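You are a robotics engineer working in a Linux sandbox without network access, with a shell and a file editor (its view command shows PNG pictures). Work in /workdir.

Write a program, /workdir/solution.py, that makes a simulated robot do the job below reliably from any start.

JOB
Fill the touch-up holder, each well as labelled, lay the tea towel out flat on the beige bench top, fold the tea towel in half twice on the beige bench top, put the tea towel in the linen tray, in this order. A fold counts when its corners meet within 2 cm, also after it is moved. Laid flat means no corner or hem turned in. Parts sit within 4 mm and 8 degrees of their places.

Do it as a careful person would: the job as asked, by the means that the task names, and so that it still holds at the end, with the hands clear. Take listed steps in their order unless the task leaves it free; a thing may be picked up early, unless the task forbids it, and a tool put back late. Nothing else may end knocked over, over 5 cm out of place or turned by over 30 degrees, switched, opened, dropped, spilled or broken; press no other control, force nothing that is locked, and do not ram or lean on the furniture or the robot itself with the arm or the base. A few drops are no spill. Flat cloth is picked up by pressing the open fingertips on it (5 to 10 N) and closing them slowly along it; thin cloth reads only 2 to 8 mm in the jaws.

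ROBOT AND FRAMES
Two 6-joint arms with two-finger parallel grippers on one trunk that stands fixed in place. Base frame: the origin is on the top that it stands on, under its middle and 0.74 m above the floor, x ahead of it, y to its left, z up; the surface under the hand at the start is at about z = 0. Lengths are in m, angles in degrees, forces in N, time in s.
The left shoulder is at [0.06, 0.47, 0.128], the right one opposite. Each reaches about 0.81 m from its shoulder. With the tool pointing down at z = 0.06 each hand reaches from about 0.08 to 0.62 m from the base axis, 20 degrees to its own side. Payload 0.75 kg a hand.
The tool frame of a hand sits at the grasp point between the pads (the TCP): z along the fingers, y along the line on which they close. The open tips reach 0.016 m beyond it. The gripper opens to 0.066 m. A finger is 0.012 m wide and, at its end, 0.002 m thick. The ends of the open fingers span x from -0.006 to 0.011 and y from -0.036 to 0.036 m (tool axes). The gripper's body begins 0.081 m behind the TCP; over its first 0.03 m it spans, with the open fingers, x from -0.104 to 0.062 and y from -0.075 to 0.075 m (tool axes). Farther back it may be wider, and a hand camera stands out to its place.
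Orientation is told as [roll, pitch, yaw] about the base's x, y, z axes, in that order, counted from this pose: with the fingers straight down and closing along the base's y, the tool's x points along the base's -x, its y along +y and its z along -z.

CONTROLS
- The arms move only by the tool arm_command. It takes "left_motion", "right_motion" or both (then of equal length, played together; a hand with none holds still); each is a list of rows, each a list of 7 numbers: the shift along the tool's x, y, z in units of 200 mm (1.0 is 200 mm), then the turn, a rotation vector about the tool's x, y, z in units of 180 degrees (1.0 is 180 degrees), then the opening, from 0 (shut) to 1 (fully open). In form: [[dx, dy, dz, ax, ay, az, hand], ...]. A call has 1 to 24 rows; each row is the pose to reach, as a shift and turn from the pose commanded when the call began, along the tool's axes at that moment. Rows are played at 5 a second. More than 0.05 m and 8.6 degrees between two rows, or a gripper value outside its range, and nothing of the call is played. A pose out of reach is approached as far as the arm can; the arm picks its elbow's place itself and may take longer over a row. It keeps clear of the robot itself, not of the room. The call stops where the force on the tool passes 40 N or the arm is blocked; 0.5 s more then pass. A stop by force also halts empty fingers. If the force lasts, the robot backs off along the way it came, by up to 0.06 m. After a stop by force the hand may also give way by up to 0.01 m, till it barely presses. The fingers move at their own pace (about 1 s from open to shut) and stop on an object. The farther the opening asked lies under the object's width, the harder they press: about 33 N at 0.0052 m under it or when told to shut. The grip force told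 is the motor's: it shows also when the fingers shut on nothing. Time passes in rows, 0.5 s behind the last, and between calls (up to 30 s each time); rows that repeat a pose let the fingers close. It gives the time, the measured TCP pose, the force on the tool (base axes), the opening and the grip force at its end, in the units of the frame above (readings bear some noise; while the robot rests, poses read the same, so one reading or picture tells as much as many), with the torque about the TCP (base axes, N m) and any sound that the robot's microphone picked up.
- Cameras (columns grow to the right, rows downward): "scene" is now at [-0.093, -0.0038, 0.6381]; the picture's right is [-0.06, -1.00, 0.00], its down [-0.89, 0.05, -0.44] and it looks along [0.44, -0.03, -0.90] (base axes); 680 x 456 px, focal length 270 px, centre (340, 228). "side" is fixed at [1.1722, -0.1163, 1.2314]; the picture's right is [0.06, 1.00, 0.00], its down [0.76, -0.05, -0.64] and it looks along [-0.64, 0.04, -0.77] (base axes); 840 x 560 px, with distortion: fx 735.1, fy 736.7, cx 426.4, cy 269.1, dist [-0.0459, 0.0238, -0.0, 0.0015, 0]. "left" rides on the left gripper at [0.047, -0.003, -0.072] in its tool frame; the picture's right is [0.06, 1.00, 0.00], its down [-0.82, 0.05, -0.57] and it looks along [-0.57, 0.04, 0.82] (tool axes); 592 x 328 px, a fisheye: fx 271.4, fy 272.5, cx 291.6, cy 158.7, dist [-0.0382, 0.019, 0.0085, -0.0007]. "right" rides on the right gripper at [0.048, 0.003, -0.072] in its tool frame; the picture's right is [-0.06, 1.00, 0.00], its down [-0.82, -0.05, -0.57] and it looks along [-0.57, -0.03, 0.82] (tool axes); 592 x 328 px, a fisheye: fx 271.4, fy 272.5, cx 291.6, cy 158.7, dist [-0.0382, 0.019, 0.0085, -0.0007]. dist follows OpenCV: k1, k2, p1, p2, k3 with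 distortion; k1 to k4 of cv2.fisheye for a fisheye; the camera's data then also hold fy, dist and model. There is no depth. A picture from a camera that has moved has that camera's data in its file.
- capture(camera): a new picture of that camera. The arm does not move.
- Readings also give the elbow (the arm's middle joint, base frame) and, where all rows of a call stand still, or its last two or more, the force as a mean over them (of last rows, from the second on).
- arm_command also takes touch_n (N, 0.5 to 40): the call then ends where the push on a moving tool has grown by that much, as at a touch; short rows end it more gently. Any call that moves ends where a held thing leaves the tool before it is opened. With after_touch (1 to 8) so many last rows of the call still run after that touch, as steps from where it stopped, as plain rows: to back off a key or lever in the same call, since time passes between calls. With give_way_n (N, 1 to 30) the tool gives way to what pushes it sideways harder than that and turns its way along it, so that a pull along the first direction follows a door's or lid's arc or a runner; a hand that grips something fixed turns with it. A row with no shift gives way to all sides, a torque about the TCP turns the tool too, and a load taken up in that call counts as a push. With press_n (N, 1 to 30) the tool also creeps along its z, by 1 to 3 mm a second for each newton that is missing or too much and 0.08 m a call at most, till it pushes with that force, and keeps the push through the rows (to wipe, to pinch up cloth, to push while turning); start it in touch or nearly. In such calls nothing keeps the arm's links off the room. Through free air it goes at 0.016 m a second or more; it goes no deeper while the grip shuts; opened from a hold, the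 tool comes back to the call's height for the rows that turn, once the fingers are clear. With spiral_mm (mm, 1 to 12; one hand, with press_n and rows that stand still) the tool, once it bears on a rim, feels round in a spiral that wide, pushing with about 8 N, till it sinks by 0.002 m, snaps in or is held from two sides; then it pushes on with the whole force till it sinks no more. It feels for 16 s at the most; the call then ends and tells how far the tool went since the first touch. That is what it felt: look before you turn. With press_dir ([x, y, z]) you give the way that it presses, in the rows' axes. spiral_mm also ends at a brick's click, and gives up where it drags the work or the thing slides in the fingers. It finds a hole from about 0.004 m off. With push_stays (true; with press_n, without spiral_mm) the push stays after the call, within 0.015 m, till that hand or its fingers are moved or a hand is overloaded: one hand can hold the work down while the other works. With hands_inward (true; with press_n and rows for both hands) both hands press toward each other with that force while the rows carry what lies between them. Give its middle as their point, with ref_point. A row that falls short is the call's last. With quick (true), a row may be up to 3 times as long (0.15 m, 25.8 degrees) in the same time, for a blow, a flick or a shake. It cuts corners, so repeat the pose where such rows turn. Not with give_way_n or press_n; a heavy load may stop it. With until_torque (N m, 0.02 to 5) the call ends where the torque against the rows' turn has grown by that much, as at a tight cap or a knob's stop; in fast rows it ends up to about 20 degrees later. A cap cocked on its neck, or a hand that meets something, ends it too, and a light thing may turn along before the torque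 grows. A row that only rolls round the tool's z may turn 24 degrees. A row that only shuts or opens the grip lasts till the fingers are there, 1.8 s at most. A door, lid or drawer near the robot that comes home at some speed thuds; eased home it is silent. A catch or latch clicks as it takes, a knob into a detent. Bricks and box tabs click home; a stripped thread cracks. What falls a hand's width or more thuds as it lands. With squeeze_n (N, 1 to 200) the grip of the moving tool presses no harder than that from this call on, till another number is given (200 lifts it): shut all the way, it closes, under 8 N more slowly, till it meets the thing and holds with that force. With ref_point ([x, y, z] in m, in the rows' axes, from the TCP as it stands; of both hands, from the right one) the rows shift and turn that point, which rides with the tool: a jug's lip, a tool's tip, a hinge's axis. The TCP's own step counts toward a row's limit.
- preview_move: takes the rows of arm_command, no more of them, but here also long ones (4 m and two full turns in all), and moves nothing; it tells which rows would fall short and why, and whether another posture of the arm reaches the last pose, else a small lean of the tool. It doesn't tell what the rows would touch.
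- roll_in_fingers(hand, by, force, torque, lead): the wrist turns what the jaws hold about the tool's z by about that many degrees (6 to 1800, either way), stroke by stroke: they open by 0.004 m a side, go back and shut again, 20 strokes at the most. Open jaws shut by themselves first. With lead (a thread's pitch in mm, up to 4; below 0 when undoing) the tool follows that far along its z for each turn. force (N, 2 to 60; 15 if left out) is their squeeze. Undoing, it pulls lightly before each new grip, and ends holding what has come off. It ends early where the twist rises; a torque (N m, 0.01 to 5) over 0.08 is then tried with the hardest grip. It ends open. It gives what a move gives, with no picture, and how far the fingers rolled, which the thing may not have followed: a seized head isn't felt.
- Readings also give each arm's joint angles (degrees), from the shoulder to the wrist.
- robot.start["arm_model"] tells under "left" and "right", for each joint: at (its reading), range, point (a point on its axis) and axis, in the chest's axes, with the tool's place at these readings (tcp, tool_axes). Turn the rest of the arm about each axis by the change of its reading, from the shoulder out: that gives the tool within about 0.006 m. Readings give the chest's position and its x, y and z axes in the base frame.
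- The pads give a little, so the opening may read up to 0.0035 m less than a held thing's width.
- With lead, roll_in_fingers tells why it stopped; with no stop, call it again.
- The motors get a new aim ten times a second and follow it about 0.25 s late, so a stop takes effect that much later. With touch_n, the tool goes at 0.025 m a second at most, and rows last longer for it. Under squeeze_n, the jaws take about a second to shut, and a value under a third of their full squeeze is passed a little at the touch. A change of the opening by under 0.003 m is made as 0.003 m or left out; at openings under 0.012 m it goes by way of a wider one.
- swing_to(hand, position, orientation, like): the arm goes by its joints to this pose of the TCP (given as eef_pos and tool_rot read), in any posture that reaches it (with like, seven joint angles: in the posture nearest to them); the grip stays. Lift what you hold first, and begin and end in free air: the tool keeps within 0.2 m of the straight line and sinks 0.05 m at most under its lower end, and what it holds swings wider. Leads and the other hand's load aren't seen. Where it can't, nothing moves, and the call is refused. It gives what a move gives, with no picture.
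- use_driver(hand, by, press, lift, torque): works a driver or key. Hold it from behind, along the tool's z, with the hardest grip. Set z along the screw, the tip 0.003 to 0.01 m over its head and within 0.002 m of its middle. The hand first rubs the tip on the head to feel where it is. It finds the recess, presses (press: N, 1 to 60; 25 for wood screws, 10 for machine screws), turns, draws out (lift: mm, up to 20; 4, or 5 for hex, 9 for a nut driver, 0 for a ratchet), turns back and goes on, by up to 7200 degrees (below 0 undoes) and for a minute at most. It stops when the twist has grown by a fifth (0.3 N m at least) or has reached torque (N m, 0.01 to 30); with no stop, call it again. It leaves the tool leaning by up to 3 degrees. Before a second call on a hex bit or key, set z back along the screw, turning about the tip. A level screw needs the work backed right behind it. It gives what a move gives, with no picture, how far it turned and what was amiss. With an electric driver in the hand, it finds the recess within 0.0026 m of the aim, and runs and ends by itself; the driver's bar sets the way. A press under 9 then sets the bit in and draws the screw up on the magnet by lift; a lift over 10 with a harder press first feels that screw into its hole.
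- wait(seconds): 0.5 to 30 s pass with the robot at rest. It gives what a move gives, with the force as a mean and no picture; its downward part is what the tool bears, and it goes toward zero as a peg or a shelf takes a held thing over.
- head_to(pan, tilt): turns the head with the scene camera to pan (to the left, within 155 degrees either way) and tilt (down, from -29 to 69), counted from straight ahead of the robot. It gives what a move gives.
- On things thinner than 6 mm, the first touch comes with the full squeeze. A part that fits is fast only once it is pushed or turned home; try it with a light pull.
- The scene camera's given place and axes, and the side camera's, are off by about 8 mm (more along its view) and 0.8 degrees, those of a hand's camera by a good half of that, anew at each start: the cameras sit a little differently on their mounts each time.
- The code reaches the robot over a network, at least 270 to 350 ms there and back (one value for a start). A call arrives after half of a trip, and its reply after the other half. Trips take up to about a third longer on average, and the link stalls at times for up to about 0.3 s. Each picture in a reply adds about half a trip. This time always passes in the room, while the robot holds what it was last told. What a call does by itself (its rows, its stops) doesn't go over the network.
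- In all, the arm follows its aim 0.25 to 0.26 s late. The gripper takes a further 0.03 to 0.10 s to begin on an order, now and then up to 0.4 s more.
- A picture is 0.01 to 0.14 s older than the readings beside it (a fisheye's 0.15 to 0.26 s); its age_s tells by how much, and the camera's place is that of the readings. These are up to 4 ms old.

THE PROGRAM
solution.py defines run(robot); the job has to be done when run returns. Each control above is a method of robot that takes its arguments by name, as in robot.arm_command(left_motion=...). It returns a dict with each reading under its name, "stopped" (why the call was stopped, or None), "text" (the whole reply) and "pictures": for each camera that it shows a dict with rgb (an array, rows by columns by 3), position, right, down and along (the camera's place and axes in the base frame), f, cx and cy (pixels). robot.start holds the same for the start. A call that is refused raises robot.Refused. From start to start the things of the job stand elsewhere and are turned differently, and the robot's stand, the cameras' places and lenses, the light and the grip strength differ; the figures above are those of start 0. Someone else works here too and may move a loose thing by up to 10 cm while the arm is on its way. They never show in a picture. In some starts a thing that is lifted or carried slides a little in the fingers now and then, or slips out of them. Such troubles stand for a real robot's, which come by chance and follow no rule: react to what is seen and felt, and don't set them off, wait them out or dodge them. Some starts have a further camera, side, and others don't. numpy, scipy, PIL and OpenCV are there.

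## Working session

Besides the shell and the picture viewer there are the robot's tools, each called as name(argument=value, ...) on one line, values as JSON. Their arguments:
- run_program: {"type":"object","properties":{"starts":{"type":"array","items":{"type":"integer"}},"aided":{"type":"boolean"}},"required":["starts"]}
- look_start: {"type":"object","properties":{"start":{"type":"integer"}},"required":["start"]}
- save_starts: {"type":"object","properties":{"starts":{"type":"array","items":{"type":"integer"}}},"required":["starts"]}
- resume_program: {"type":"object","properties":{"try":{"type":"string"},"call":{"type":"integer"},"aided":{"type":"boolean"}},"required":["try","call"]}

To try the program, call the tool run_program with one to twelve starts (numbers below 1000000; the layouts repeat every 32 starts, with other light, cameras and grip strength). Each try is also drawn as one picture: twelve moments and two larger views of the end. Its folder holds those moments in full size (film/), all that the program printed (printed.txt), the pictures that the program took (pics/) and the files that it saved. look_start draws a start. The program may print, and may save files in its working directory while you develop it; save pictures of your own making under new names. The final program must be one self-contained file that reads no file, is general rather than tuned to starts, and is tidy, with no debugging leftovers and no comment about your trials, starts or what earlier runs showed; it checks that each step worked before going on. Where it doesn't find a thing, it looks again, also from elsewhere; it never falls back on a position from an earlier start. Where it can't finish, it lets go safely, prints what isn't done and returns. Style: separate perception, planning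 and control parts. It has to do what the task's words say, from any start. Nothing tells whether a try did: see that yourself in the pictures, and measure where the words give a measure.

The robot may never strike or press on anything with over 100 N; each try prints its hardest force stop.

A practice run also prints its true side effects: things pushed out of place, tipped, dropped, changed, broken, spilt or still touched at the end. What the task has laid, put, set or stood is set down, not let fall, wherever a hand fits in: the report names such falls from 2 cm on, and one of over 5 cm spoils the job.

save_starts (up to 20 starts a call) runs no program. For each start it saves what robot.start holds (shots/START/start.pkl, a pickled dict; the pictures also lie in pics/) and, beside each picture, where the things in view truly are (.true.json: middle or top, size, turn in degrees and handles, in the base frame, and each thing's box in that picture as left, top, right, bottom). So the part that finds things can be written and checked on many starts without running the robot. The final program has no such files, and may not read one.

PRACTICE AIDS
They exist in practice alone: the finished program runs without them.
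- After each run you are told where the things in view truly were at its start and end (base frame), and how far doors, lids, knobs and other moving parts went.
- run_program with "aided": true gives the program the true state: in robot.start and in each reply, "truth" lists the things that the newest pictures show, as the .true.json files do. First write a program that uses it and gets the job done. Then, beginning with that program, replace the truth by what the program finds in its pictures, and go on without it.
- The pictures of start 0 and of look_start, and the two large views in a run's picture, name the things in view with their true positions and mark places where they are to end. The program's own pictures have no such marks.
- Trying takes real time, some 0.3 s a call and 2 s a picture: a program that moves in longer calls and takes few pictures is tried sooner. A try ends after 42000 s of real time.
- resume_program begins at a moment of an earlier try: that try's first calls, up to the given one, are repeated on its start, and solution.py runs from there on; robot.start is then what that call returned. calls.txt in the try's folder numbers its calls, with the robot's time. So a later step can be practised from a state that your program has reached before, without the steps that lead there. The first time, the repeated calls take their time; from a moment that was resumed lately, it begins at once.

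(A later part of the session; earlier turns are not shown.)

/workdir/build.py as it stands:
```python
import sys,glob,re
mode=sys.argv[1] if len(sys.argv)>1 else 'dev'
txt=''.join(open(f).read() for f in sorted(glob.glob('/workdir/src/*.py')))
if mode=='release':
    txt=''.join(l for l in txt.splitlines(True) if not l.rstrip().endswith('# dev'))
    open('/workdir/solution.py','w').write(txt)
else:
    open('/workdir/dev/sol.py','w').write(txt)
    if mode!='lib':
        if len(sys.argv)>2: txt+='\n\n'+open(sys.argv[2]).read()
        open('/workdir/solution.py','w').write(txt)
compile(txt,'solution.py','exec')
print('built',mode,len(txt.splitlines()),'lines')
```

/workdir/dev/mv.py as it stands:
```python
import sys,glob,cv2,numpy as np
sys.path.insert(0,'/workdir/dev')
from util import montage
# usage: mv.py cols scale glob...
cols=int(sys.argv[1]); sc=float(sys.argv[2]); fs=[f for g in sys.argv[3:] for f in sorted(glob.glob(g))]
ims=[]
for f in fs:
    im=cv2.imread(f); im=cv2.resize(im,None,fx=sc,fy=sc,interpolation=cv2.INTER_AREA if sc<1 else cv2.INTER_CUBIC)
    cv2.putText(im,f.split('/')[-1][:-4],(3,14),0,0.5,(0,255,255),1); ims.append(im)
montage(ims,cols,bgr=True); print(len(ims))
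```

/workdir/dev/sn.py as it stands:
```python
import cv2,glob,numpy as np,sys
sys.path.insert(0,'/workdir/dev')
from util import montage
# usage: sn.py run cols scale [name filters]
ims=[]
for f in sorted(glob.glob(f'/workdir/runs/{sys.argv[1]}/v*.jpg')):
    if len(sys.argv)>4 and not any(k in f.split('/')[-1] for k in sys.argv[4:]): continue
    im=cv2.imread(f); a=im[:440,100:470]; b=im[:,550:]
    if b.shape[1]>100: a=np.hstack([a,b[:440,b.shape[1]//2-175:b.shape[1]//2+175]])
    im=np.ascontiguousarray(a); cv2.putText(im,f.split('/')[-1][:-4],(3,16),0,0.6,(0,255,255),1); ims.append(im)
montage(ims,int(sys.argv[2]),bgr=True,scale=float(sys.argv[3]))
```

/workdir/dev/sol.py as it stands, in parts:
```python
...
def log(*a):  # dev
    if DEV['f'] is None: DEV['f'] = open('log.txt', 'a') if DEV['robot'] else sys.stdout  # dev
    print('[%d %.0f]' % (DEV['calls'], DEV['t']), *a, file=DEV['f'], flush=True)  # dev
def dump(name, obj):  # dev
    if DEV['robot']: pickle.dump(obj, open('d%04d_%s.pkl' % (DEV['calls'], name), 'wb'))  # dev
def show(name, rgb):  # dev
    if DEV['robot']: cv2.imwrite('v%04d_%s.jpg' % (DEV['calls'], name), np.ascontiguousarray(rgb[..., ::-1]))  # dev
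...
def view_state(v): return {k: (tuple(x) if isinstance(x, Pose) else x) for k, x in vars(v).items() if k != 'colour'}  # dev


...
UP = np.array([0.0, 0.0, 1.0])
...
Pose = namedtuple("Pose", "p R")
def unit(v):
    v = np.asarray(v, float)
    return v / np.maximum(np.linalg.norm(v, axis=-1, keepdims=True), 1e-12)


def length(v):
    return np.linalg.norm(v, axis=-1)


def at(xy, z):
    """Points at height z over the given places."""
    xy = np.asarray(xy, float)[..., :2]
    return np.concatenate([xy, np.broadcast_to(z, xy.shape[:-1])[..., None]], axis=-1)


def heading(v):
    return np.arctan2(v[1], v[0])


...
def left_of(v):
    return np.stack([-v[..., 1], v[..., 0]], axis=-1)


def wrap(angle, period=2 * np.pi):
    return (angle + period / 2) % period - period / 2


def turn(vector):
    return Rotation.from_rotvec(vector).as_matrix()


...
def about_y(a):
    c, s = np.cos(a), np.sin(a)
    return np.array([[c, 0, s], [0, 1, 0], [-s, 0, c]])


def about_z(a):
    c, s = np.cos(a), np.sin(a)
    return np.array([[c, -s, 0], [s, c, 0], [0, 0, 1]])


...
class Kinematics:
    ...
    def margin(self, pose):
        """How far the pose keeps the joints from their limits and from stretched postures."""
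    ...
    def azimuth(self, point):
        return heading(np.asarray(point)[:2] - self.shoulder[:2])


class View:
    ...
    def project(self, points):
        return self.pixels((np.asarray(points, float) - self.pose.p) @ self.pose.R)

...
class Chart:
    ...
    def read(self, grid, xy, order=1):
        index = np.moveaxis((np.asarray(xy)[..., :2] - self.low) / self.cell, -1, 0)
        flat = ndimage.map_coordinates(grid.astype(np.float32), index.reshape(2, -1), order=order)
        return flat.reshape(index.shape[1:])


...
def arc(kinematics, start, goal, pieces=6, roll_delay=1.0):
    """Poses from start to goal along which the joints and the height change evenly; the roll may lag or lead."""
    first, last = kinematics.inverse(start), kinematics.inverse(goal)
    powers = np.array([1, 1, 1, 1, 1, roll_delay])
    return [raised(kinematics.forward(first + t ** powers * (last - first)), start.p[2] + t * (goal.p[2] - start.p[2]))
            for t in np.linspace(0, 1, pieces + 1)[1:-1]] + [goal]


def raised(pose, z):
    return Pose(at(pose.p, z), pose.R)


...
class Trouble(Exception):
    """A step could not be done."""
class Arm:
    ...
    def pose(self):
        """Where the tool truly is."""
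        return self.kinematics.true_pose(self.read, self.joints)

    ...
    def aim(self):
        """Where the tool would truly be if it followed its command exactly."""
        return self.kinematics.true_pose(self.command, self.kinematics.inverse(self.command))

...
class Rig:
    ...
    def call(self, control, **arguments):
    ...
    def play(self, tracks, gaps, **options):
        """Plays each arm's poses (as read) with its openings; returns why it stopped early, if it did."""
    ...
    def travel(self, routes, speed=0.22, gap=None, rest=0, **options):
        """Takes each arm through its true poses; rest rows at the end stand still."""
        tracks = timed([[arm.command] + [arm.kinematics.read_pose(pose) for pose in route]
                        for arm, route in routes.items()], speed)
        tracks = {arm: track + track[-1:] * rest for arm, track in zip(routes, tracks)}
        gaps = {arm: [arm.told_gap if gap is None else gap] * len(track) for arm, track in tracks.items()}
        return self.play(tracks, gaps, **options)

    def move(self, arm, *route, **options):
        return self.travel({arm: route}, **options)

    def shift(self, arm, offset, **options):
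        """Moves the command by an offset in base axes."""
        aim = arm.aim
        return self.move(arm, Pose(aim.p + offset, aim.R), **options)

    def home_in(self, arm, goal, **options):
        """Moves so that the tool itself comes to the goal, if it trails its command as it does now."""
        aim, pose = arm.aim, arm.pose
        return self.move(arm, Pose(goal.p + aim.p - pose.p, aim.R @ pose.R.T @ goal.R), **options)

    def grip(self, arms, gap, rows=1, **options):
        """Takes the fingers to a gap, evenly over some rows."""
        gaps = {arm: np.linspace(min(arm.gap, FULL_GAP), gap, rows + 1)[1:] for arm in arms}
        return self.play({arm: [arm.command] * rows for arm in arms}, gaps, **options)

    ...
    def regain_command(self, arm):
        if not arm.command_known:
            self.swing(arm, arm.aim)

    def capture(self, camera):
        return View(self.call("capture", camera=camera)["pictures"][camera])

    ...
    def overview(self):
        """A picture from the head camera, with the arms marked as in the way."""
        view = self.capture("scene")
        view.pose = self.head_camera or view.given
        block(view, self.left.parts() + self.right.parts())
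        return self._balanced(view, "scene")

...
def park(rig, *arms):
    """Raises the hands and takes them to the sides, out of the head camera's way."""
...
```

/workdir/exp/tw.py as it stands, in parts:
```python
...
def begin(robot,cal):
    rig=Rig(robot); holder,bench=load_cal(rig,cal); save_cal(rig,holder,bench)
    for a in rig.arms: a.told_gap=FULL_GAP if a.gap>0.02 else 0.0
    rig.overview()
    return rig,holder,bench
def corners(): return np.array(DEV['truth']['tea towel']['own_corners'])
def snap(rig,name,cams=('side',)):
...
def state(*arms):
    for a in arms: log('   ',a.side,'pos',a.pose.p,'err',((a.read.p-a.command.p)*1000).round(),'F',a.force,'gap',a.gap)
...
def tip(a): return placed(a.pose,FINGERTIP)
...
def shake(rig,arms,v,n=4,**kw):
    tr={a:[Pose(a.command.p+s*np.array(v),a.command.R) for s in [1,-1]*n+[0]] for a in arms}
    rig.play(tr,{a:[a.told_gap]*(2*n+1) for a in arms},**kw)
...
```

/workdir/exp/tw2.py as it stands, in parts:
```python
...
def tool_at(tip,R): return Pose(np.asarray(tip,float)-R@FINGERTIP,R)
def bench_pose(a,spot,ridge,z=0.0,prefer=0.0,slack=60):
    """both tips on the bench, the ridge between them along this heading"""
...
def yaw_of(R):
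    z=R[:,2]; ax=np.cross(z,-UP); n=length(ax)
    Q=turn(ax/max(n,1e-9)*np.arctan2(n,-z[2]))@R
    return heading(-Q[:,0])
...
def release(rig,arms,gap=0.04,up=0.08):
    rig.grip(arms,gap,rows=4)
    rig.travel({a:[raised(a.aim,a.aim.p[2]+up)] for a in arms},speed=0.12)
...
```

resume_program(try="runs/016_start0", call=239, aided=true)

```text
start 0: the program crashed; ended at 572 s after 42 calls; force stops 0; side effects: none; picture: runs/022_start0/film.png
truly, at the start (base frame, m): cleaner bottle middle [0.035, 0.133, 0.053], turned -175.0 degrees; swab tube middle [0.122, 0.154, 0.043], turned -133.0 degrees; cavity paint pot middle [0.221, 0.215, 0.03], turned 92.0 degrees; primer pot middle [0.304, 0.379, 0.03], turned -76.0 degrees; thinner bottle middle [0.389, 0.181, 0.04], turned 47.0 degrees; polish jar middle [0.181, 0.385, 0.028], turned 116.0 degrees; grease pot middle [0.268, 0.461, 0.028], turned -78.0 degrees; brush tube middle [0.024, 0.278, 0.043], turned 170.0 degrees; sanding paste pot middle [0.326, 0.313, 0.028], turned -26.0 degrees; tea towel middle [0.434, -0.061, 0.021], its own corners [[0.446, -0.108, 0.002], [0.314, -0.132, 0.01], [0.495, 0.01, 0.03], [0.559, -0.116, 0.001]], 22% lying open; beige bench top top [0.26, -0.02, 0.0], turned 90.0 degrees; tray top [0.41, -0.415, 0.004], turned 90.0 degrees; touch-up holder middle [0.475, 0.32, 0.016], turned 90.0 degrees; linen tray middle [0.41, -0.415, 0.015], turned 90.0 degrees
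truly, at the end (base frame, m): cleaner bottle middle [0.403, 0.261, 0.059], turned -161.0 degrees; swab tube middle [0.402, 0.322, 0.049], turned -78.0 degrees; cavity paint pot middle [0.402, 0.383, 0.036], turned 136.0 degrees; primer pot middle [0.464, 0.262, 0.036], turned -83.0 degrees; thinner bottle middle [0.463, 0.321, 0.046], turned 38.0 degrees; polish jar middle [0.465, 0.382, 0.034], turned 139.0 degrees; grease pot middle [0.525, 0.261, 0.034], turned -100.0 degrees; brush tube middle [0.526, 0.321, 0.049], turned -106.0 degrees; sanding paste pot middle [0.526, 0.382, 0.034], turned -5.0 degrees; tea towel middle [0.319, 0.197, 0.023], its own corners [[0.321, 0.231, 0.001], [0.3, 0.134, 0.001], [0.347, 0.297, 0.024], [0.213, 0.265, 0.001]], 21% lying open; beige bench top top [0.26, -0.02, 0.0], turned 90.0 degrees; tray top [0.41, -0.415, 0.004], turned 90.0 degrees; linen tray middle [0.41, -0.415, 0.015], turned 90.0 degrees; touch-up holder middle [0.469, 0.322, 0.016], turned 90.0 degrees
<string>:98: RuntimeWarning: Mean of empty slice.
  ret = um.true_divide(
Traceback (most recent call last):
  File "solution.py", line 1681, in run
    release(rig,[a]); take(rig,a,i)
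                      ~~~~^^^^^^^^^
  File "<string>", line 101, in take
  File "<string>", line 99, in truth_corner
  File "<string>", line 70, in corner_in
ValueError: zero-size array to reduction operation maximum which has no identity
```

```bash
cd /workdir && cat runs/022_start0/log.txt | grep -v 'force on the tool changed' | cut -c1-230; python3 dev/sn.py 022_start0 6 0.7
```

```text
[2 0]    pinch plan right [ 0.3332 -0.129 ] dev/lean/flip [0. 0. 0.]
[8 442]    pinched right tipz [2.7 2.6] gap 0.0018 0.0018 off [-6. -4.] corner 1 in hand [18. -1. -9.]
[10 447] hang [[0.306, -0.03, 0.307], [0.311, -0.089, 0.538], [0.312, -0.082, 0.191], [0.318, 0.002, 0.098]] open 0.14 top 0.567 sides [0.238 0.347 0.125 0.212] diag [0.127 0.449]
[11 449]    SHORT right hand out of reach, approached as far as the arm can row 2 (row 2: the arm is stretched; short by 0.008 m and 0.0 degrees)
[13 451] shaken [[0.298, -0.042, 0.336], [0.305, -0.098, 0.567], [0.302, -0.1, 0.22], [0.321, -0.016, 0.126]] open 0.15 top 0.596 sides [0.238 0.347 0.127 0.213] diag [0.13  0.449]
[16 458] dragged [[0.305, -0.107, 0.001], [0.307, -0.269, 0.176], [0.309, -0.013, 0.001], [0.324, 0.112, 0.001]] open 0.28 top 0.189 sides [0.238 0.31  0.126 0.22 ] diag [0.094 0.42 ]
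[17 458]    pinch plan left [0.3085 0.0863] dev/lean/flip [0. 0. 0.]
[23 475]    pinched left tipz [-1.  -1.1] gap 0.0018 0.0016 off [-0.  3.] corner 3 in hand [ 36. -13.   5.]
[26 501]    pull left moved 0.082 dist 0.372 dt 22.0 F [ 2.7 -3.9  2.2] [-2.1 -0.5 -0.7] z 0.326 0.332 0.0016 0.0018 []
[27 504]    pull right moved 0.021 dist 0.393 dt 2.8 F [ 2.4 -2.2  1.1] [5.3 4.9 5.4] z 0.326 0.323 0.0016 0.0 []
[28 526]    pull left moved 0.080 dist 0.475 dt 22.1 F [ 2.9 -1.9  0.6] [3.5 3.9 2.9] z 0.327 0.324 0.0016 0.0 []
[29 528]    pull right moved 0.023 dist 0.498 dt 2.8 F [ 2.5 -1.8  0.3] [5.2 3.9 4.2] z 0.327 0.322 0.0016 0.0 []
[30 550]    pull left moved 0.080 dist 0.580 dt 22.1 F [ 2.3 -1.1  1. ] [1.6 0.9 1.1] z 0.328 0.324 0.0016 0.0 []
[31 553]    pull right moved 0.023 dist 0.604 dt 2.8 F [ 3.1 -1.4  1.4] [4.1 3.7 3.6] z 0.328 0.322 0.0016 0.0 []
[34 556] taut [[0.331, 0.232, 0.001], [0.314, 0.116, 0.001], [0.383, 0.337, 0.107], [0.361, 0.344, 0.283]] open 0.23 top 0.34 sides [0.117 0.255 0.178 0.305] diag [0.158 0.366]
[37 560] shaken [[0.326, 0.226, 0.001], [0.318, 0.13, 0.001], [0.38, 0.334, 0.1], [0.362, 0.344, 0.276]] open 0.21 top 0.333 sides [0.096 0.235 0.177 0.301] diag [0.156 0.351]
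[39 566] laid [[0.321, 0.231, 0.001], [0.299, 0.134, 0.001], [0.348, 0.297, 0.023], [0.212, 0.26, 0.001]] open 0.21 top 0.071 sides [0.099 0.172 0.143 0.113] diag [0.075 0.153]
```

```bash
cd /workdir && cat >> exp/tw2.py <<'E'
def pull_taut(rig,step=0.005,most=0.56,extra=3,verbose=True):
    L,R=rig.arms; last=length(tip(L)-tip(R)); slow=0; k=0
    while last<most:
        u=unit((tip(L)-tip(R))*[1,1,0])
        rig.travel({a:[Pose(a.aim.p+s*step*u,a.aim.R)] for a,s in ((L,1),(R,-1))},speed=0.03,rest=1)
        d=length(tip(L)-tip(R)); k+=1
        lag=(L.command.p-L.read.p)@u-(R.command.p-R.read.p)@u
        if verbose: log('   pull dist %.4f grew %.1f lag %.1f'%(d,(d-last)*1000,lag*1000),'F',L.force@u,R.force@u,L.gap,R.gap)
        if min(L.gap,R.gap)<0.0006: snap(rig,'lost'); raise Trouble('lost')
        slow=slow+1 if k>2 and d-last<step else 0; last=d
        if slow>=extra or (R.force-L.force)@u>34: break
    return last/2
E
sed -i 's/go(rig,{L:(\[\[0.36,y+0.15,0.34\]\],-H),R:(\[\[0.36,y-0.15,0.34\]\],H)},rest=2)/go(rig,{L:([[0.36,y+0.18,0.34]],-H),R:([[0.36,y-0.18,0.34]],H)},rest=2)/' exp/e11.py && python3 build.py dev exp/e11.py
```

```text
built dev 1688 lines
```

resume_program(try="runs/016_start0", call=239, aided=true)

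```text
start 0: the program crashed; ended at 510 s after 46 calls; force stops 0; side effects: tk towel is still touched; picture: runs/023_start0/film.png
truly, at the start (base frame, m): cleaner bottle middle [0.035, 0.133, 0.053], turned -175.0 degrees; swab tube middle [0.122, 0.154, 0.043], turned -133.0 degrees; cavity paint pot middle [0.221, 0.215, 0.03], turned 92.0 degrees; primer pot middle [0.304, 0.379, 0.03], turned -76.0 degrees; thinner bottle middle [0.389, 0.181, 0.04], turned 47.0 degrees; polish jar middle [0.181, 0.385, 0.028], turned 116.0 degrees; grease pot middle [0.268, 0.461, 0.028], turned -78.0 degrees; brush tube middle [0.024, 0.278, 0.043], turned 170.0 degrees; sanding paste pot middle [0.326, 0.313, 0.028], turned -26.0 degrees; tea towel middle [0.434, -0.061, 0.021], its own corners [[0.446, -0.108, 0.002], [0.314, -0.132, 0.01], [0.495, 0.01, 0.03], [0.559, -0.116, 0.001]], 22% lying open; beige bench top top [0.26, -0.02, 0.0], turned 90.0 degrees; tray top [0.41, -0.415, 0.004], turned 90.0 degrees; touch-up holder middle [0.475, 0.32, 0.016], turned 90.0 degrees; linen tray middle [0.41, -0.415, 0.015], turned 90.0 degrees
truly, at the end (base frame, m): cleaner bottle middle [0.403, 0.261, 0.059], turned -161.0 degrees; swab tube middle [0.402, 0.322, 0.049], turned -78.0 degrees; cavity paint pot middle [0.402, 0.383, 0.036], turned 136.0 degrees; primer pot middle [0.464, 0.262, 0.036], turned -83.0 degrees; thinner bottle middle [0.463, 0.321, 0.046], turned 38.0 degrees; polish jar middle [0.465, 0.382, 0.034], turned 139.0 degrees; grease pot middle [0.525, 0.261, 0.034], turned -100.0 degrees; brush tube middle [0.526, 0.321, 0.049], turned -106.0 degrees; sanding paste pot middle [0.526, 0.382, 0.034], turned -5.0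 degrees; tea towel middle [0.378, -0.327, 0.113], its own corners [[0.441, -0.337, 0.071], [0.375, -0.343, 0.337], [0.349, -0.428, 0.01], [0.384, -0.299, 0.005]], 15% lying open; beige bench top top [0.26, -0.02, 0.0], turned 90.0 degrees; tray top [0.41, -0.415, 0.004], turned 90.0 degrees; linen tray middle [0.41, -0.415, 0.015], turned 90.0 degrees; touch-up holder middle [0.469, 0.322, 0.016], turned 90.0 degrees
Traceback (most recent call last):
  File "solution.py", line 1677, in run
    half=pull_taut(rig); snap(rig,'taut')
  File "<string>", line 114, in pull_taut
<run_path>.Trouble: lost
```

```bash
cd /workdir && r=$(ls runs | tail -1); echo $r; cat runs/$r/log.txt | grep -v 'force on the tool changed' | cut -c1-230; python3 dev/sn.py $r 6 0.7
```

```text
023_start0
[2 0]    pinch plan right [ 0.3332 -0.129 ] dev/lean/flip [0. 0. 0.]
[8 442]    pinched right tipz [2.7 2.6] gap 0.0018 0.0018 off [-6. -4.] corner 1 in hand [18. -1. -9.]
[10 447] hang [[0.306, -0.03, 0.307], [0.311, -0.089, 0.538], [0.312, -0.082, 0.191], [0.318, 0.002, 0.098]] open 0.14 top 0.567 sides [0.238 0.347 0.125 0.212] diag [0.127 0.449]
[11 449]    SHORT right hand out of reach, approached as far as the arm can row 2 (row 2: the arm is stretched; short by 0.008 m and 0.0 degrees)
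[13 451] shaken [[0.298, -0.042, 0.336], [0.306, -0.098, 0.568], [0.301, -0.099, 0.221], [0.323, -0.015, 0.127]] open 0.15 top 0.596 sides [0.239 0.347 0.128 0.212] diag [0.128 0.449]
[16 458] dragged [[0.304, -0.109, 0.001], [0.307, -0.27, 0.175], [0.316, -0.02, 0.001], [0.325, 0.116, 0.001]] open 0.29 top 0.189 sides [0.237 0.305 0.136 0.226] diag [0.09  0.424]
[17 458]    pinch plan left [0.3079 0.0914] dev/lean/flip [0. 0. 0.]
[23 479]    pinched left tipz [-0.9 -1. ] gap 0.0022 0.0022 off [-3.  2.] corner 3 in hand [ 41. -26.   6.]
[26 485]    pull dist 0.3603 grew 8.1 lag 10.7 F -8.116909476777746 2.5953455363170086 0.0022 0.0018
[27 486]    pull dist 0.3683 grew 8.0 lag 12.7 F -7.030141667584802 3.081925754787337 0.0022 0.0018
[28 487]    pull dist 0.3783 grew 9.9 lag 12.7 F -6.5522081281216975 4.647349044944268 0.0022 0.0018
[29 489]    pull dist 0.3874 grew 9.1 lag 13.6 F -6.680078518138777 4.526777735054392 0.0022 0.0018
[30 490]    pull dist 0.3981 grew 10.8 lag 12.8 F -7.080578282069468 4.518104593400301 0.0022 0.0018
[31 491]    pull dist 0.4077 grew 9.6 lag 13.1 F -7.182138391627244 3.914230430198866 0.0022 0.0018
[32 493]    pull dist 0.4171 grew 9.4 lag 13.8 F -6.479709745311667 3.409085338275661 0.0022 0.0018
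[33 494]    pull dist 0.4281 grew 11.0 lag 12.8 F -6.2831735280313366 4.618599295879496 0.0022 0.0018
[34 495]    pull dist 0.4378 grew 9.8 lag 13.0 F -6.588754942036589 4.22576856866482 0.0022 0.0018
[35 496]    pull dist 0.4484 grew 10.5 lag 12.4 F -6.2626472865752545 4.4332101645278765 0.0021 0.0018
[36 498]    pull dist 0.4574 grew 9.0 lag 13.4 F -7.058360090749911 4.534461663471467 0.0022 0.0018
[37 499]    pull dist 0.4667 grew 9.4 lag 14.0 F -4.9342417711769295 6.0220996400137725 0.0022 0.0018
[38 500]    pull dist 0.4752 grew 8.4 lag 15.4 F -8.560508858277927 5.6396522161713465 0.0022 0.0018
[39 502]    pull dist 0.4832 grew 8.1 lag 17.3 F -8.992700491490812 5.808585815325717 0.0022 0.0018
[40 503]    pull dist 0.4906 grew 7.3 lag 19.9 F -8.770858429721065 7.514640950021511 0.0022 0.0018
[41 504]    pull dist 0.4965 grew 5.9 lag 24.0 F -11.175650518468558 8.512173942730481 0.0022 0.0018
[42 506]    pull dist 0.5032 grew 6.7 lag 27.2 F -12.19646035633218 9.912322602410741 0.0022 0.0018
[43 507]    pull dist 0.5102 grew 7.0 lag 30.1 F -13.607489680844695 11.391986064427305 0.0021 0.0018
[44 508]    pull dist 0.5154 grew 5.2 lag 34.8 F -16.679296754044213 13.516855201399217 0.0021 0.0018
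[45 510]    stopped: stopped in row 2 (left hand): the held thing left the tool; the commanded pose is now the measured one
[45 510]    pull dist 0.5490 grew 33.6 lag 0.0 F 1.1909195185480026 0.5945706835634644 0.0 0.0018
[46 510] lost [[0.472, -0.324, 0.079], [0.375, -0.343, 0.337], [0.349, -0.428, 0.009], [0.384, -0.299, 0.005]] open 0.16 top 0.348 sides [0.276 0.34  0.134 0.118] diag [0.176 0.335]
```

```bash
cd /workdir && cat >> exp/tw2.py <<'E'
def pull_taut(rig,step=0.005,most=0.56,extra=0.004,verbose=False):
    L,R=rig.arms; lags=[]; ds=[]
    while length(tip(L)-tip(R))<most:
        u=unit((tip(L)-tip(R))*[1,1,0])
        rig.travel({a:[Pose(a.aim.p+s*step*u,a.aim.R)] for a,s in ((L,1),(R,-1))},speed=0.03,rest=1)
        ds.append(length(tip(L)-tip(R))); lags.append((L.command.p-L.read.p)@u-(R.command.p-R.read.p)@u)
        if min(L.gap,R.gap)<0.0006: log(np.round(ds,3),np.round(lags,4)*1000); snap(rig,'lost'); raise Trouble('lost')
        if len(lags)>2 and lags[-1]-min(lags[1:])>extra+0.001: break
    log('   pull',np.round(ds,3),np.round(lags,4)*1000)
    return ds[-1]/2
E
python3 build.py dev exp/e11.py
```

```text
built dev 1688 lines
```

resume_program(try="runs/016_start0", call=239, aided=true)

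```text
start 0: the program ran to its end; ended at 592 s after 85 calls; force stops 0; side effects: none; picture: runs/024_start0/film.png
truly, at the start (base frame, m): cleaner bottle middle [0.035, 0.133, 0.053], turned -175.0 degrees; swab tube middle [0.122, 0.154, 0.043], turned -133.0 degrees; cavity paint pot middle [0.221, 0.215, 0.03], turned 92.0 degrees; primer pot middle [0.304, 0.379, 0.03], turned -76.0 degrees; thinner bottle middle [0.389, 0.181, 0.04], turned 47.0 degrees; polish jar middle [0.181, 0.385, 0.028], turned 116.0 degrees; grease pot middle [0.268, 0.461, 0.028], turned -78.0 degrees; brush tube middle [0.024, 0.278, 0.043], turned 170.0 degrees; sanding paste pot middle [0.326, 0.313, 0.028], turned -26.0 degrees; tea towel middle [0.434, -0.061, 0.021], its own corners [[0.446, -0.108, 0.002], [0.314, -0.132, 0.01], [0.495, 0.01, 0.03], [0.559, -0.116, 0.001]], 22% lying open; beige bench top top [0.26, -0.02, 0.0], turned 90.0 degrees; tray top [0.41, -0.415, 0.004], turned 90.0 degrees; touch-up holder middle [0.475, 0.32, 0.016], turned 90.0 degrees; linen tray middle [0.41, -0.415, 0.015], turned 90.0 degrees
truly, at the end (base frame, m): cleaner bottle middle [0.403, 0.261, 0.059], turned -161.0 degrees; swab tube middle [0.402, 0.322, 0.049], turned -78.0 degrees; cavity paint pot middle [0.402, 0.383, 0.036], turned 136.0 degrees; primer pot middle [0.464, 0.262, 0.036], turned -83.0 degrees; thinner bottle middle [0.463, 0.321, 0.046], turned 38.0 degrees; polish jar middle [0.465, 0.382, 0.034], turned 139.0 degrees; grease pot middle [0.525, 0.261, 0.034], turned -100.0 degrees; brush tube middle [0.526, 0.321, 0.049], turned -106.0 degrees; sanding paste pot middle [0.526, 0.382, 0.034], turned -5.0 degrees; tea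 towel middle [0.244, -0.085, 0.004], its own corners [[0.161, -0.206, 0.008], [0.395, -0.287, 0.001], [0.354, 0.145, 0.001], [0.185, 0.102, 0.006]], 78% lying open; beige bench top top [0.26, -0.02, 0.0], turned 90.0 degrees; tray top [0.41, -0.415, 0.004], turned 90.0 degrees; linen tray middle [0.41, -0.415, 0.015], turned 90.0 degrees; touch-up holder middle [0.469, 0.322, 0.016], turned 90.0 degrees; steel parts dish middle [0.12, 0.81, 0.191], turned 90.0 degrees
```

```bash
cd /workdir && r=$(ls runs | tail -1); echo $r; cat runs/$r/log.txt | grep -v 'force on the tool changed' | cut -c1-260 | tail -n +7; python3 dev/sn.py $r 6 0.7
```

```text
024_start0
[17 459]    pinch plan left [0.2933 0.1073] dev/lean/flip [0. 0. 0.]
[23 480]    pinched left tipz [-0.9 -0.8] gap 0.0032 0.0029 off [-3.  3.] corner 3 in hand [ 35. -15.   7.]
[40 503]    pull [0.36  0.37  0.378 0.387 0.398 0.408 0.417 0.428 0.438 0.449 0.458 0.467 0.477 0.486 0.494] [11.  11.3 12.7 13.5 13.2 13.2 13.8 13.  12.9 12.  12.3 13.5 14.  14.7 16.9]
[41 503] taut [[0.357, -0.117, 0.125], [0.373, -0.315, 0.337], [0.321, 0.036, 0.159], [0.364, 0.234, 0.31]] open 0.22 top 0.35 sides [0.291 0.397 0.253 0.397] diag [0.161 0.55 ]
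[44 508] shaken [[0.349, -0.118, 0.128], [0.371, -0.317, 0.338], [0.316, 0.036, 0.163], [0.361, 0.235, 0.312]] open 0.22 top 0.352 sides [0.29  0.398 0.253 0.398] diag [0.161 0.553]
[46 513] laid [[0.407, -0.121, 0.001], [0.203, -0.302, 0.048], [0.357, 0.048, 0.001], [0.199, 0.225, 0.02]] open 0.52 top 0.059 sides [0.277 0.385 0.238 0.404] diag [0.176 0.528]
[49 518]    pinch plan right [ 0.3803 -0.096 ] dev/lean/flip [  0.   0. 180.]
[55 532]    pinched right tipz [3.4 3. ] gap 0.0019 0.0018 off [-4. -5.] corner 0 in hand [-29.  -0. -11.]
[56 532] third [[0.405, -0.105, 0.021], [0.181, -0.264, 0.001], [0.361, 0.061, 0.001], [0.198, 0.226, 0.021]] open 0.55 top 0.046 sides [0.275 0.372 0.233 0.39 ] diag [0.173 0.491]
[59 539] pair [[0.358, -0.187, 0.351], [0.376, -0.176, 0.087], [0.363, 0.076, 0.113], [0.358, 0.09, 0.312]] open 0.21 top 0.354 sides [0.265 0.254 0.2   0.28 ] diag [0.355 0.349]
[72 556]    pull [0.233 0.244 0.254 0.264 0.274 0.285 0.295 0.304 0.314 0.325 0.333 0.342 0.349] [18.5 18.1 17.3 17.4 17.7 16.4 16.1 17.3 17.1 16.6 18.4 19.8 21.9]
[73 556] taut [[0.358, -0.248, 0.355], [0.337, -0.222, 0.114], [0.338, 0.128, 0.12], [0.364, 0.146, 0.31]] open 0.17 top 0.356 sides [0.243 0.35  0.193 0.397] diag [0.444 0.418]
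[76 561] shaken [[0.357, -0.251, 0.357], [0.337, -0.217, 0.106], [0.33, 0.112, 0.123], [0.359, 0.147, 0.311]] open 0.14 top 0.358 sides [0.254 0.33  0.193 0.401] diag [0.433 0.418]
[80 575] laid [[0.155, -0.219, 0.031], [0.379, -0.288, 0.001], [0.366, 0.146, 0.001], [0.177, 0.132, 0.018]] open 0.73 top 0.031 sides [0.236 0.434 0.19  0.352] diag [0.423 0.466]
[85 591] end [[0.161, -0.206, 0.008], [0.395, -0.287, 0.001], [0.354, 0.145, 0.001], [0.185, 0.102, 0.006]] open 0.78 top 0.031 sides [0.248 0.434 0.174 0.309] diag [0.401 0.442]
```

View /workdir/tmp/a.png

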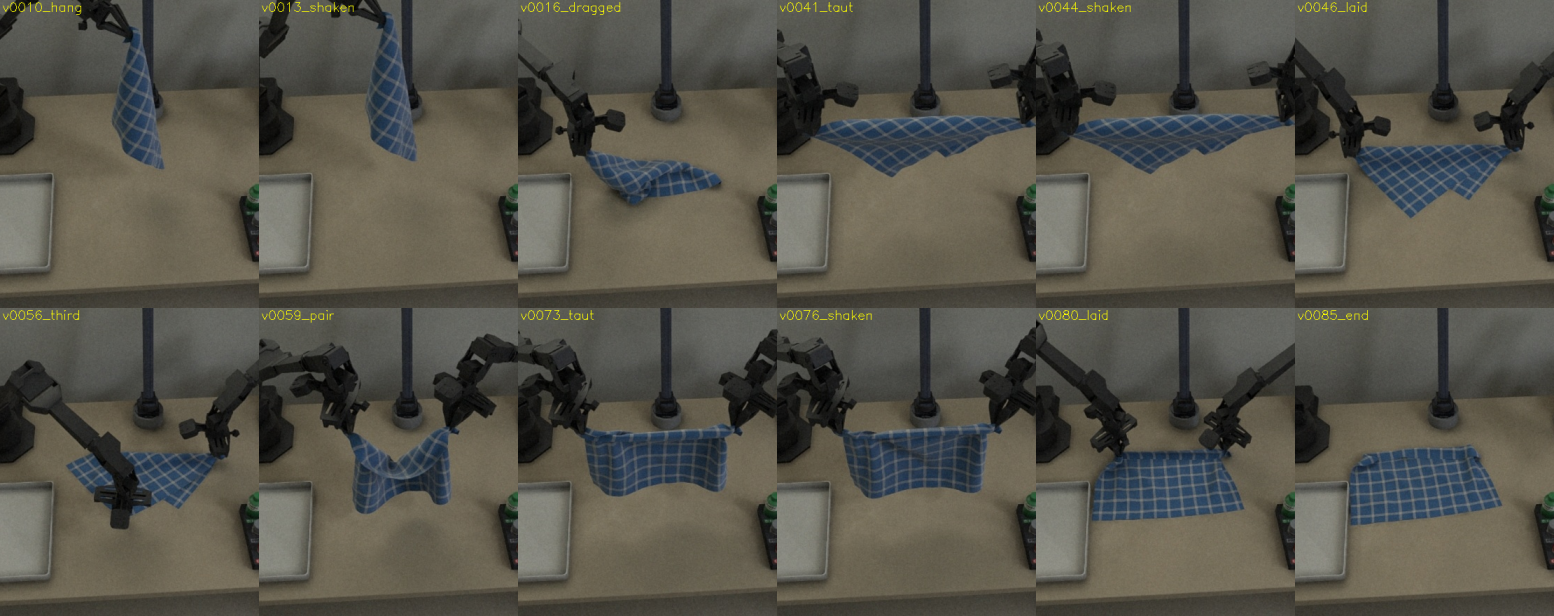

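```bash
cd /workdir && tail -2 runs/024_start0/calls.txt && cat >> exp/tw2.py <<'E'
def pinch3(rig,a,centre,u,gap,anchor=0.0,press=6,speed=0.025,high=0.10,z=0.0,hop=False,**kw):
    """closing along u; the finger on the +u side stays still where anchor is 1"""
    ridge=heading(u)+np.pi/2; g=bench_pose(a,centre,ridge,z,slack=0,**kw); a.flip=0.0 if abs(wrap(yaw_of(g.R)-ridge))<np.pi/2 else np.pi
    s=raised(a.aim,max(a.aim.p[2],high))
    rig.travel({a:[s]+arc(a.kinematics,s,raised(g,high))+[raised(g,g.p[2]+0.035)]},gap=gap); rig.regain_command(a)
    rig.home_in(a,raised(g,g.p[2]+0.014),speed=0.05)
    rig.home_in(a,raised(g,g.p[2]-0.012),touch_n=5); p0=tip(a)
    for _ in range(4):
        n=max(1,int(np.ceil(a.gap/(speed*0.2)))); sh=np.arange(1,n+1)/n
        tr=[Pose(a.command.p+at(u,0)*anchor*a.gap/2*k,a.command.R) for k in sh]
        if not rig.play({a:tr},{a:a.gap*(1-sh)},press_n=press,press_dir=(-UP@a.command.R).tolist()): break
    p1=tip(a); g2=a.gap
    rig.shift(a,0.035*UP,speed=0.1,rest=2); rig.regain_command(a); rig.capture('side')
    c=corners(); i=length(c-tip(a)).argmin(); e=c[i]-tip(a)
    log('   pinched',a.side,'down at',((p0-at(centre,0))*1000).round(),'slid',((p1-p0)[:2]@u*1000).round(),'gap',g2,a.gap,'corner',i,'u,ridge,z',(np.array([e[:2]@u,e[:2]@left_of(u),e[2]])*1000).round())
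    return p1
def crop(rig,name,p,r=45):
    v=rig.capture('side'); u,w=v.project(at(p,0.01)).round().astype(int)
    show(name,cv2.resize(v.rgb[w-r:w+r,u-r:u+r],None,fx=3,fy=3,interpolation=cv2.INTER_CUBIC))
E
cat > exp/e12.py <<'E'
exec(open('/workdir/exp/tw2.py').read())
def run(robot):
    rig,holder,bench=begin(robot,'/workdir/runs/016_start0/cal.pkl'); L,R=rig.arms
    dump('head',view_state(rig.overview()))
    c=corners()[:,:2]; along=unit(c[2]-c[1]); back=left_of(along)
    for name,kind,s in (('C20','C',0.02),('B25','B',0.025),('A25','A',0.025),('C30','C',0.03),('B35','B',0.035),('C14','C',0.014)):
        for a,i,e1 in ((L,2,-along),(R,1,along)):
            rig.capture('side'); t=corners()[i,:2]; d=unit(e1+back)
            if kind=='A': u=left_of(d); centre=t+s*d; gap=2*s-0.01; anchor=0
            if kind=='B': u=d; gap=s+0.008; centre=t+(s-gap/2)*d; anchor=1
            if kind=='C': u=back; gap=s+0.008; centre=t+0.014*e1+(s-gap/2)*u; anchor=1
            log(name,a.side)
            p=pinch3(rig,a,centre,u,gap,anchor,high=0.06 if name!='C20' else 0.13)
            show('h'+name,rig.capture(a.side).rgb[:270,161:431]); crop(rig,'s'+name,t)
            rig.home_in(a,tool_at(at(p,0.004),a.pose.R),speed=0.06)
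            rig.grip([a],0.03,rows=4); rig.shift(a,0.07*UP,speed=0.1,rest=1); crop(rig,'r'+name,t)
            e=corners()[i]-at(t,0); log('   after release: along, back, z',(np.array([e[:2]@e1,e[:2]@back,e[2]])*1000).round())
E
python3 build.py dev exp/e12.py
```

```text
323 591.4 s arm_command
324 591.7 s capture
built dev 1680 lines
```

resume_program(try="runs/024_start0", call=324, aided=true)

```text
start 0: the program ran to its end; ended at 833 s after 172 calls; force stops 1, the hardest at 46 N; side effects: none; picture: runs/025_start0/film.png
truly, at the start (base frame, m): cleaner bottle middle [0.035, 0.133, 0.053], turned -175.0 degrees; swab tube middle [0.122, 0.154, 0.043], turned -133.0 degrees; cavity paint pot middle [0.221, 0.215, 0.03], turned 92.0 degrees; primer pot middle [0.304, 0.379, 0.03], turned -76.0 degrees; thinner bottle middle [0.389, 0.181, 0.04], turned 47.0 degrees; polish jar middle [0.181, 0.385, 0.028], turned 116.0 degrees; grease pot middle [0.268, 0.461, 0.028], turned -78.0 degrees; brush tube middle [0.024, 0.278, 0.043], turned 170.0 degrees; sanding paste pot middle [0.326, 0.313, 0.028], turned -26.0 degrees; tea towel middle [0.434, -0.061, 0.021], its own corners [[0.446, -0.108, 0.002], [0.314, -0.132, 0.01], [0.495, 0.01, 0.03], [0.559, -0.116, 0.001]], 22% lying open; beige bench top top [0.26, -0.02, 0.0], turned 90.0 degrees; tray top [0.41, -0.415, 0.004], turned 90.0 degrees; touch-up holder middle [0.475, 0.32, 0.016], turned 90.0 degrees; linen tray middle [0.41, -0.415, 0.015], turned 90.0 degrees
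truly, at the end (base frame, m): cleaner bottle middle [0.403, 0.261, 0.059], turned -161.0 degrees; swab tube middle [0.402, 0.322, 0.049], turned -78.0 degrees; cavity paint pot middle [0.402, 0.383, 0.036], turned 136.0 degrees; primer pot middle [0.464, 0.262, 0.036], turned -83.0 degrees; thinner bottle middle [0.463, 0.321, 0.046], turned 38.0 degrees; polish jar middle [0.465, 0.382, 0.034], turned 139.0 degrees; grease pot middle [0.525, 0.261, 0.034], turned -100.0 degrees; brush tube middle [0.526, 0.321, 0.049], turned -106.0 degrees; sanding paste pot middle [0.526, 0.382, 0.034], turned -5.0 degrees; tea towel middle [0.284, -0.075, 0.002], its own corners [[0.226, -0.288, 0.02], [0.442, -0.273, 0.001], [0.402, 0.153, 0.002], [0.225, 0.123, 0.005]], 85% lying open; beige bench top top [0.26, -0.02, 0.0], turned 90.0 degrees; tray top [0.42, -0.413, 0.004], turned 90.0 degrees; linen tray middle [0.42, -0.413, 0.015], turned 90.0 degrees; touch-up holder middle [0.469, 0.322, 0.016], turned 90.0 degrees
```

```bash
cd /workdir; r=$(ls runs | tail -1); echo $r; cat runs/$r/log.txt | grep -v 'force on the tool changed\|pinch plan' | cut -c1-200; python3 dev/mv.py 9 0.62 "runs/$r/v*.jpg"
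```

```text
025_start0
[3 0] C20 left
[9 605]    stopped: stopped in row 4 (left hand): the held thing left the tool; the commanded pose is now the measured one
[11 606]    pinched left down at [ 2. -4. -0.] slid 7.0 gap 0.0 0.0 corner 2 u,ridge,z [-21. -13. -15.]
[17 614]    after release: along, back, z [  3. -17.   1.]
[18 614] C20 right
[26 628]    pinched right down at [-2. -1.  4.] slid 7.0 gap 0.0 0.0 corner 1 u,ridge,z [-24.  12. -24.]
[32 634]    after release: along, back, z [-1. -1.  1.]
[33 634] B25 left
[40 646]    pinched left down at [-0.  2. -0.] slid 12.0 gap 0.0003 0.0 corner 2 u,ridge,z [ -0.   6. -11.]
[46 652]    after release: along, back, z [13. 14.  1.]
[47 652] B25 right
[49 657]    stopped: stopped in row 2 (right hand): the force on the tool passed its limit at 46 N (the readings are from after the stop); the commanded pose is now the measured one
[54 663]    pinched right down at [ 7.  3. 31.] slid 15.0 gap 0.0 0.0 corner 1 u,ridge,z [-20.   4. -40.]
[60 671]    after release: along, back, z [1. 1. 1.]
[61 671] A25 left
[68 692]    pinched left down at [-0. -1. -0.] slid 3.0 gap 0.0022 0.0024 corner 2 u,ridge,z [ 8. 42. 21.]
[74 698]    after release: along, back, z [ -5. -20.  26.]
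[75 698] A25 right
[82 714]    pinched right down at [-0.  2.  3.] slid -3.0 gap 0.0 0.0 corner 1 u,ridge,z [-12.  35. -19.]
[88 721]    after release: along, back, z [  3. -11.   1.]
[89 721] C30 left
[96 733]    pinched left down at [ 0. -0. -0.] slid 12.0 gap 0.0022 0.0022 corner 2 u,ridge,z [-3.  1. 29.]
[102 740]    after release: along, back, z [ 2. -3. 32.]
[103 740] C30 right
[110 754]    pinched right down at [-1. -0.  3.] slid 16.0 gap 0.0027 0.0027 corner 1 u,ridge,z [-4. 16. -3.]
[116 761]    after release: along, back, z [-3. -3.  1.]
[117 761] B35 left
[124 772]    pinched left down at [-1.  1. -1.] slid 16.0 gap 0.0019 0.0019 corner 2 u,ridge,z [-1. 10. 20.]
[130 778]    after release: along, back, z [-7. -7.  2.]
[131 778] B35 right
[138 790]    pinched right down at [0. 1. 3.] slid 16.0 gap 0.0025 0.0025 corner 1 u,ridge,z [-2. -0. -3.]
[144 796]    after release: along, back, z [3. 2. 1.]
[145 796] C14 left
[152 807]    pinched left down at [-1.  2. -0.] slid 2.0 gap 0.0 0.0 corner 2 u,ridge,z [-16.  -7.  -9.]
[158 814]    after release: along, back, z [-2. -2.  2.]
[159 814] C14 right
[166 825]    pinched right down at [1. 1. 4.] slid 5.0 gap 0.0008 0.0006 corner 1 u,ridge,z [-21.  16. -23.]
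[172 832]    after release: along, back, z [-5. -8.  1.]
36
```

View /workdir/tmp/a.png

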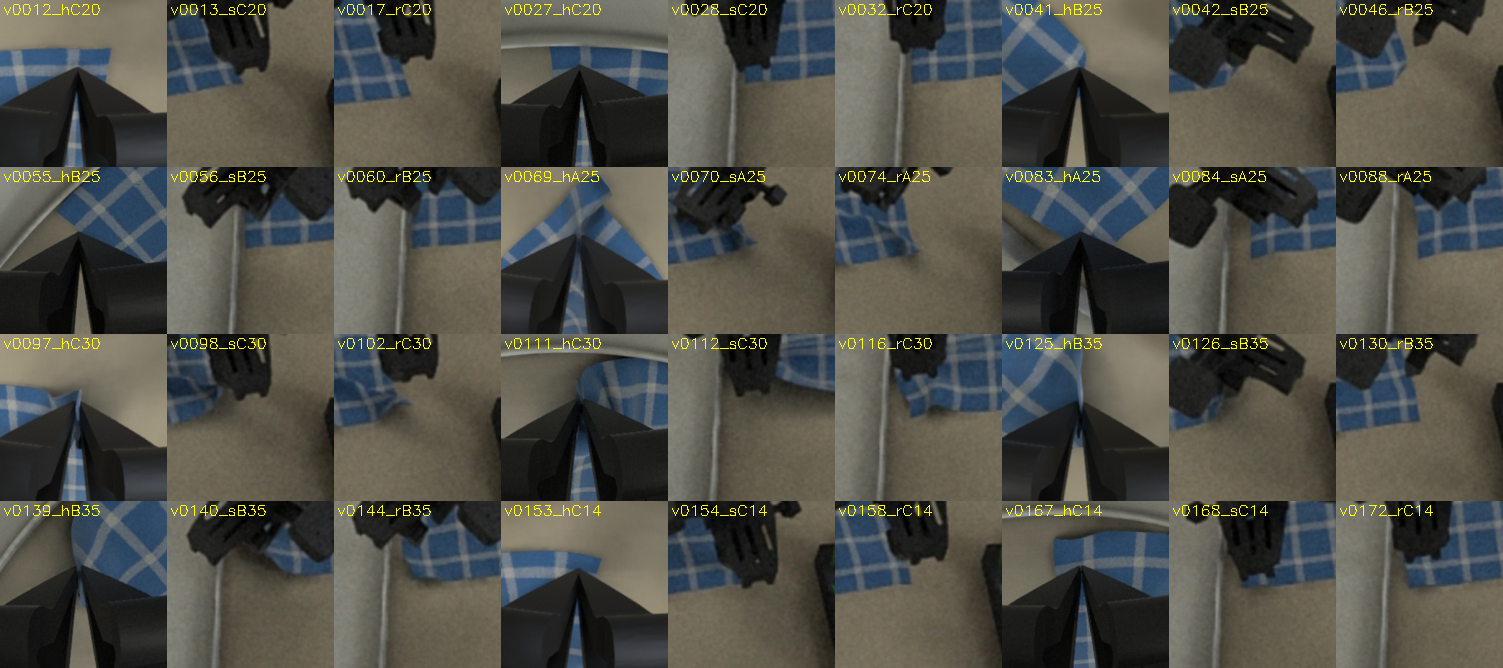

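```bash
cd /workdir && cat >> exp/tw2.py <<'E'
def pinchB(rig,a,i,s=0.04,out=0.004,lift=True,**kw):
    rig.capture('side'); c=corners()[:,:2]; t=c[i]; d=unit(unit(c[(i+1)%4]-t)+unit(c[i-1]-t))
    for k in range(3):
        gap=s+out+0.008*k; p=pinch3(rig,a,t+(gap/2-out)*d,d,gap,1.0,**kw)
        if a.gap>0.001: return p
        t=corners()[i,:2]
    raise Trouble('missed')
def keep(a,pts,yaws=None,tilts=None):
    """tip points; yaw changes and tilts about base y relative to the present orientation"""
    R0=a.aim.R; out=[]
    for k,p in enumerate(pts):
        R=about_y(0 if tilts is None else tilts[k])@about_z(0 if yaws is None else yaws[k])@R0
        az=a.kinematics.azimuth(p); ax=np.array([np.sin(az),-np.cos(az),0])
        for lean in np.arange(0,1.5,0.02):
            g=tool_at(p,turn(ax*lean)@R)
            if a.kinematics.margin(g)>0.1: break
        else: raise Trouble('reach %s %s'%(a.side,p))
        out.append(g)
    return out
def settle(rig,goals):
    """brings the tips themselves to these points"""
    rig.travel({a:[Pose(a.aim.p+g-tip(a),a.aim.R)] for a,g in goals.items()},speed=0.05,rest=1)
E
cat > exp/e13.py <<'E'
exec(open('/workdir/exp/tw2.py').read())
def run(robot):
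    rig,holder,bench=begin(robot,'/workdir/runs/016_start0/cal.pkl'); L,R=rig.arms
    pl=pinchB(rig,L,2,high=0.13); rig.move(L,*keep(L,[pl+[0.0,0.0,0.015],pl+[0.02,0.06,0.015]]),speed=0.08); pl=tip(L)
    pr=pinchB(rig,R,1); half=length((pl-pr)[:2])/2; y=-0.03; log('half',half)
    P=lambda s,xz:[[x,y+s*half,z] for x,z in xz]; both=((L,1),(R,-1))
    rig.travel({a:keep(a,P(s,[(0.36,0.08),(0.30,0.16),(0.2,0.28),(0.13,0.33)])) for a,s in both},speed=0.15,rest=2); snap(rig,'hang')
    shake(rig,[L,R],[0.02,0,0.0],n=3); rig.call('wait',seconds=1); snap(rig,'shaken')
    rig.travel({a:keep(a,P(s,[(0.13,0.285),(0.22,0.2),(0.32,0.10),(0.40,0.025),(0.415,0.02)])) for a,s in both},speed=0.1,rest=1); snap(rig,'laid')
    settle(rig,{a:at(tip(a),0.004) for a in rig.arms}); release(rig,[L,R]); park(rig,L,R); c=snap(rig,'flat'); dump('flat',view_state(rig.overview()))
    pl=pinchB(rig,L,3,high=0.13); pr=pinchB(rig,R,0,high=0.13); snap(rig,'near')
    goals={}; routes={}
    for a,s,p,i,j in ((L,1,pl,3,2),(R,-1,pr,0,1)):
        fwd=unit(c[j]-c[i]); goals[a]=p+fwd*(length(c[j]-c[i])-2*(p-c[i])@fwd); span=length(goals[a]-p)
        T=np.linspace(0.1,1,10)
        routes[a]=keep(a,[p+fwd*span*(1-np.cos(np.pi*t))/2+UP*(0.02+0.8*span/2*np.sin(np.pi*t)) for t in T],yaws=-s*T*np.pi/2)
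    rig.travel({a:r[:5] for a,r in routes.items()},speed=0.1); snap(rig,'mid')
    rig.travel({a:r[5:] for a,r in routes.items()},speed=0.1,rest=1); settle(rig,{a:at(g,0.01) for a,g in goals.items()}); snap(rig,'over'); state(L,R)
    rig.grip([L,R],0.03,rows=4); snap(rig,'opened')
    rig.travel({a:[Pose(a.aim.p+[0.0,0,0.08],a.aim.R)] for a in rig.arms},speed=0.1); park(rig,L,R); snap(rig,'fold1'); dump('fold1',view_state(rig.overview()))
E
python3 build.py dev exp/e13.py
```

```text
built dev 1683 lines
```

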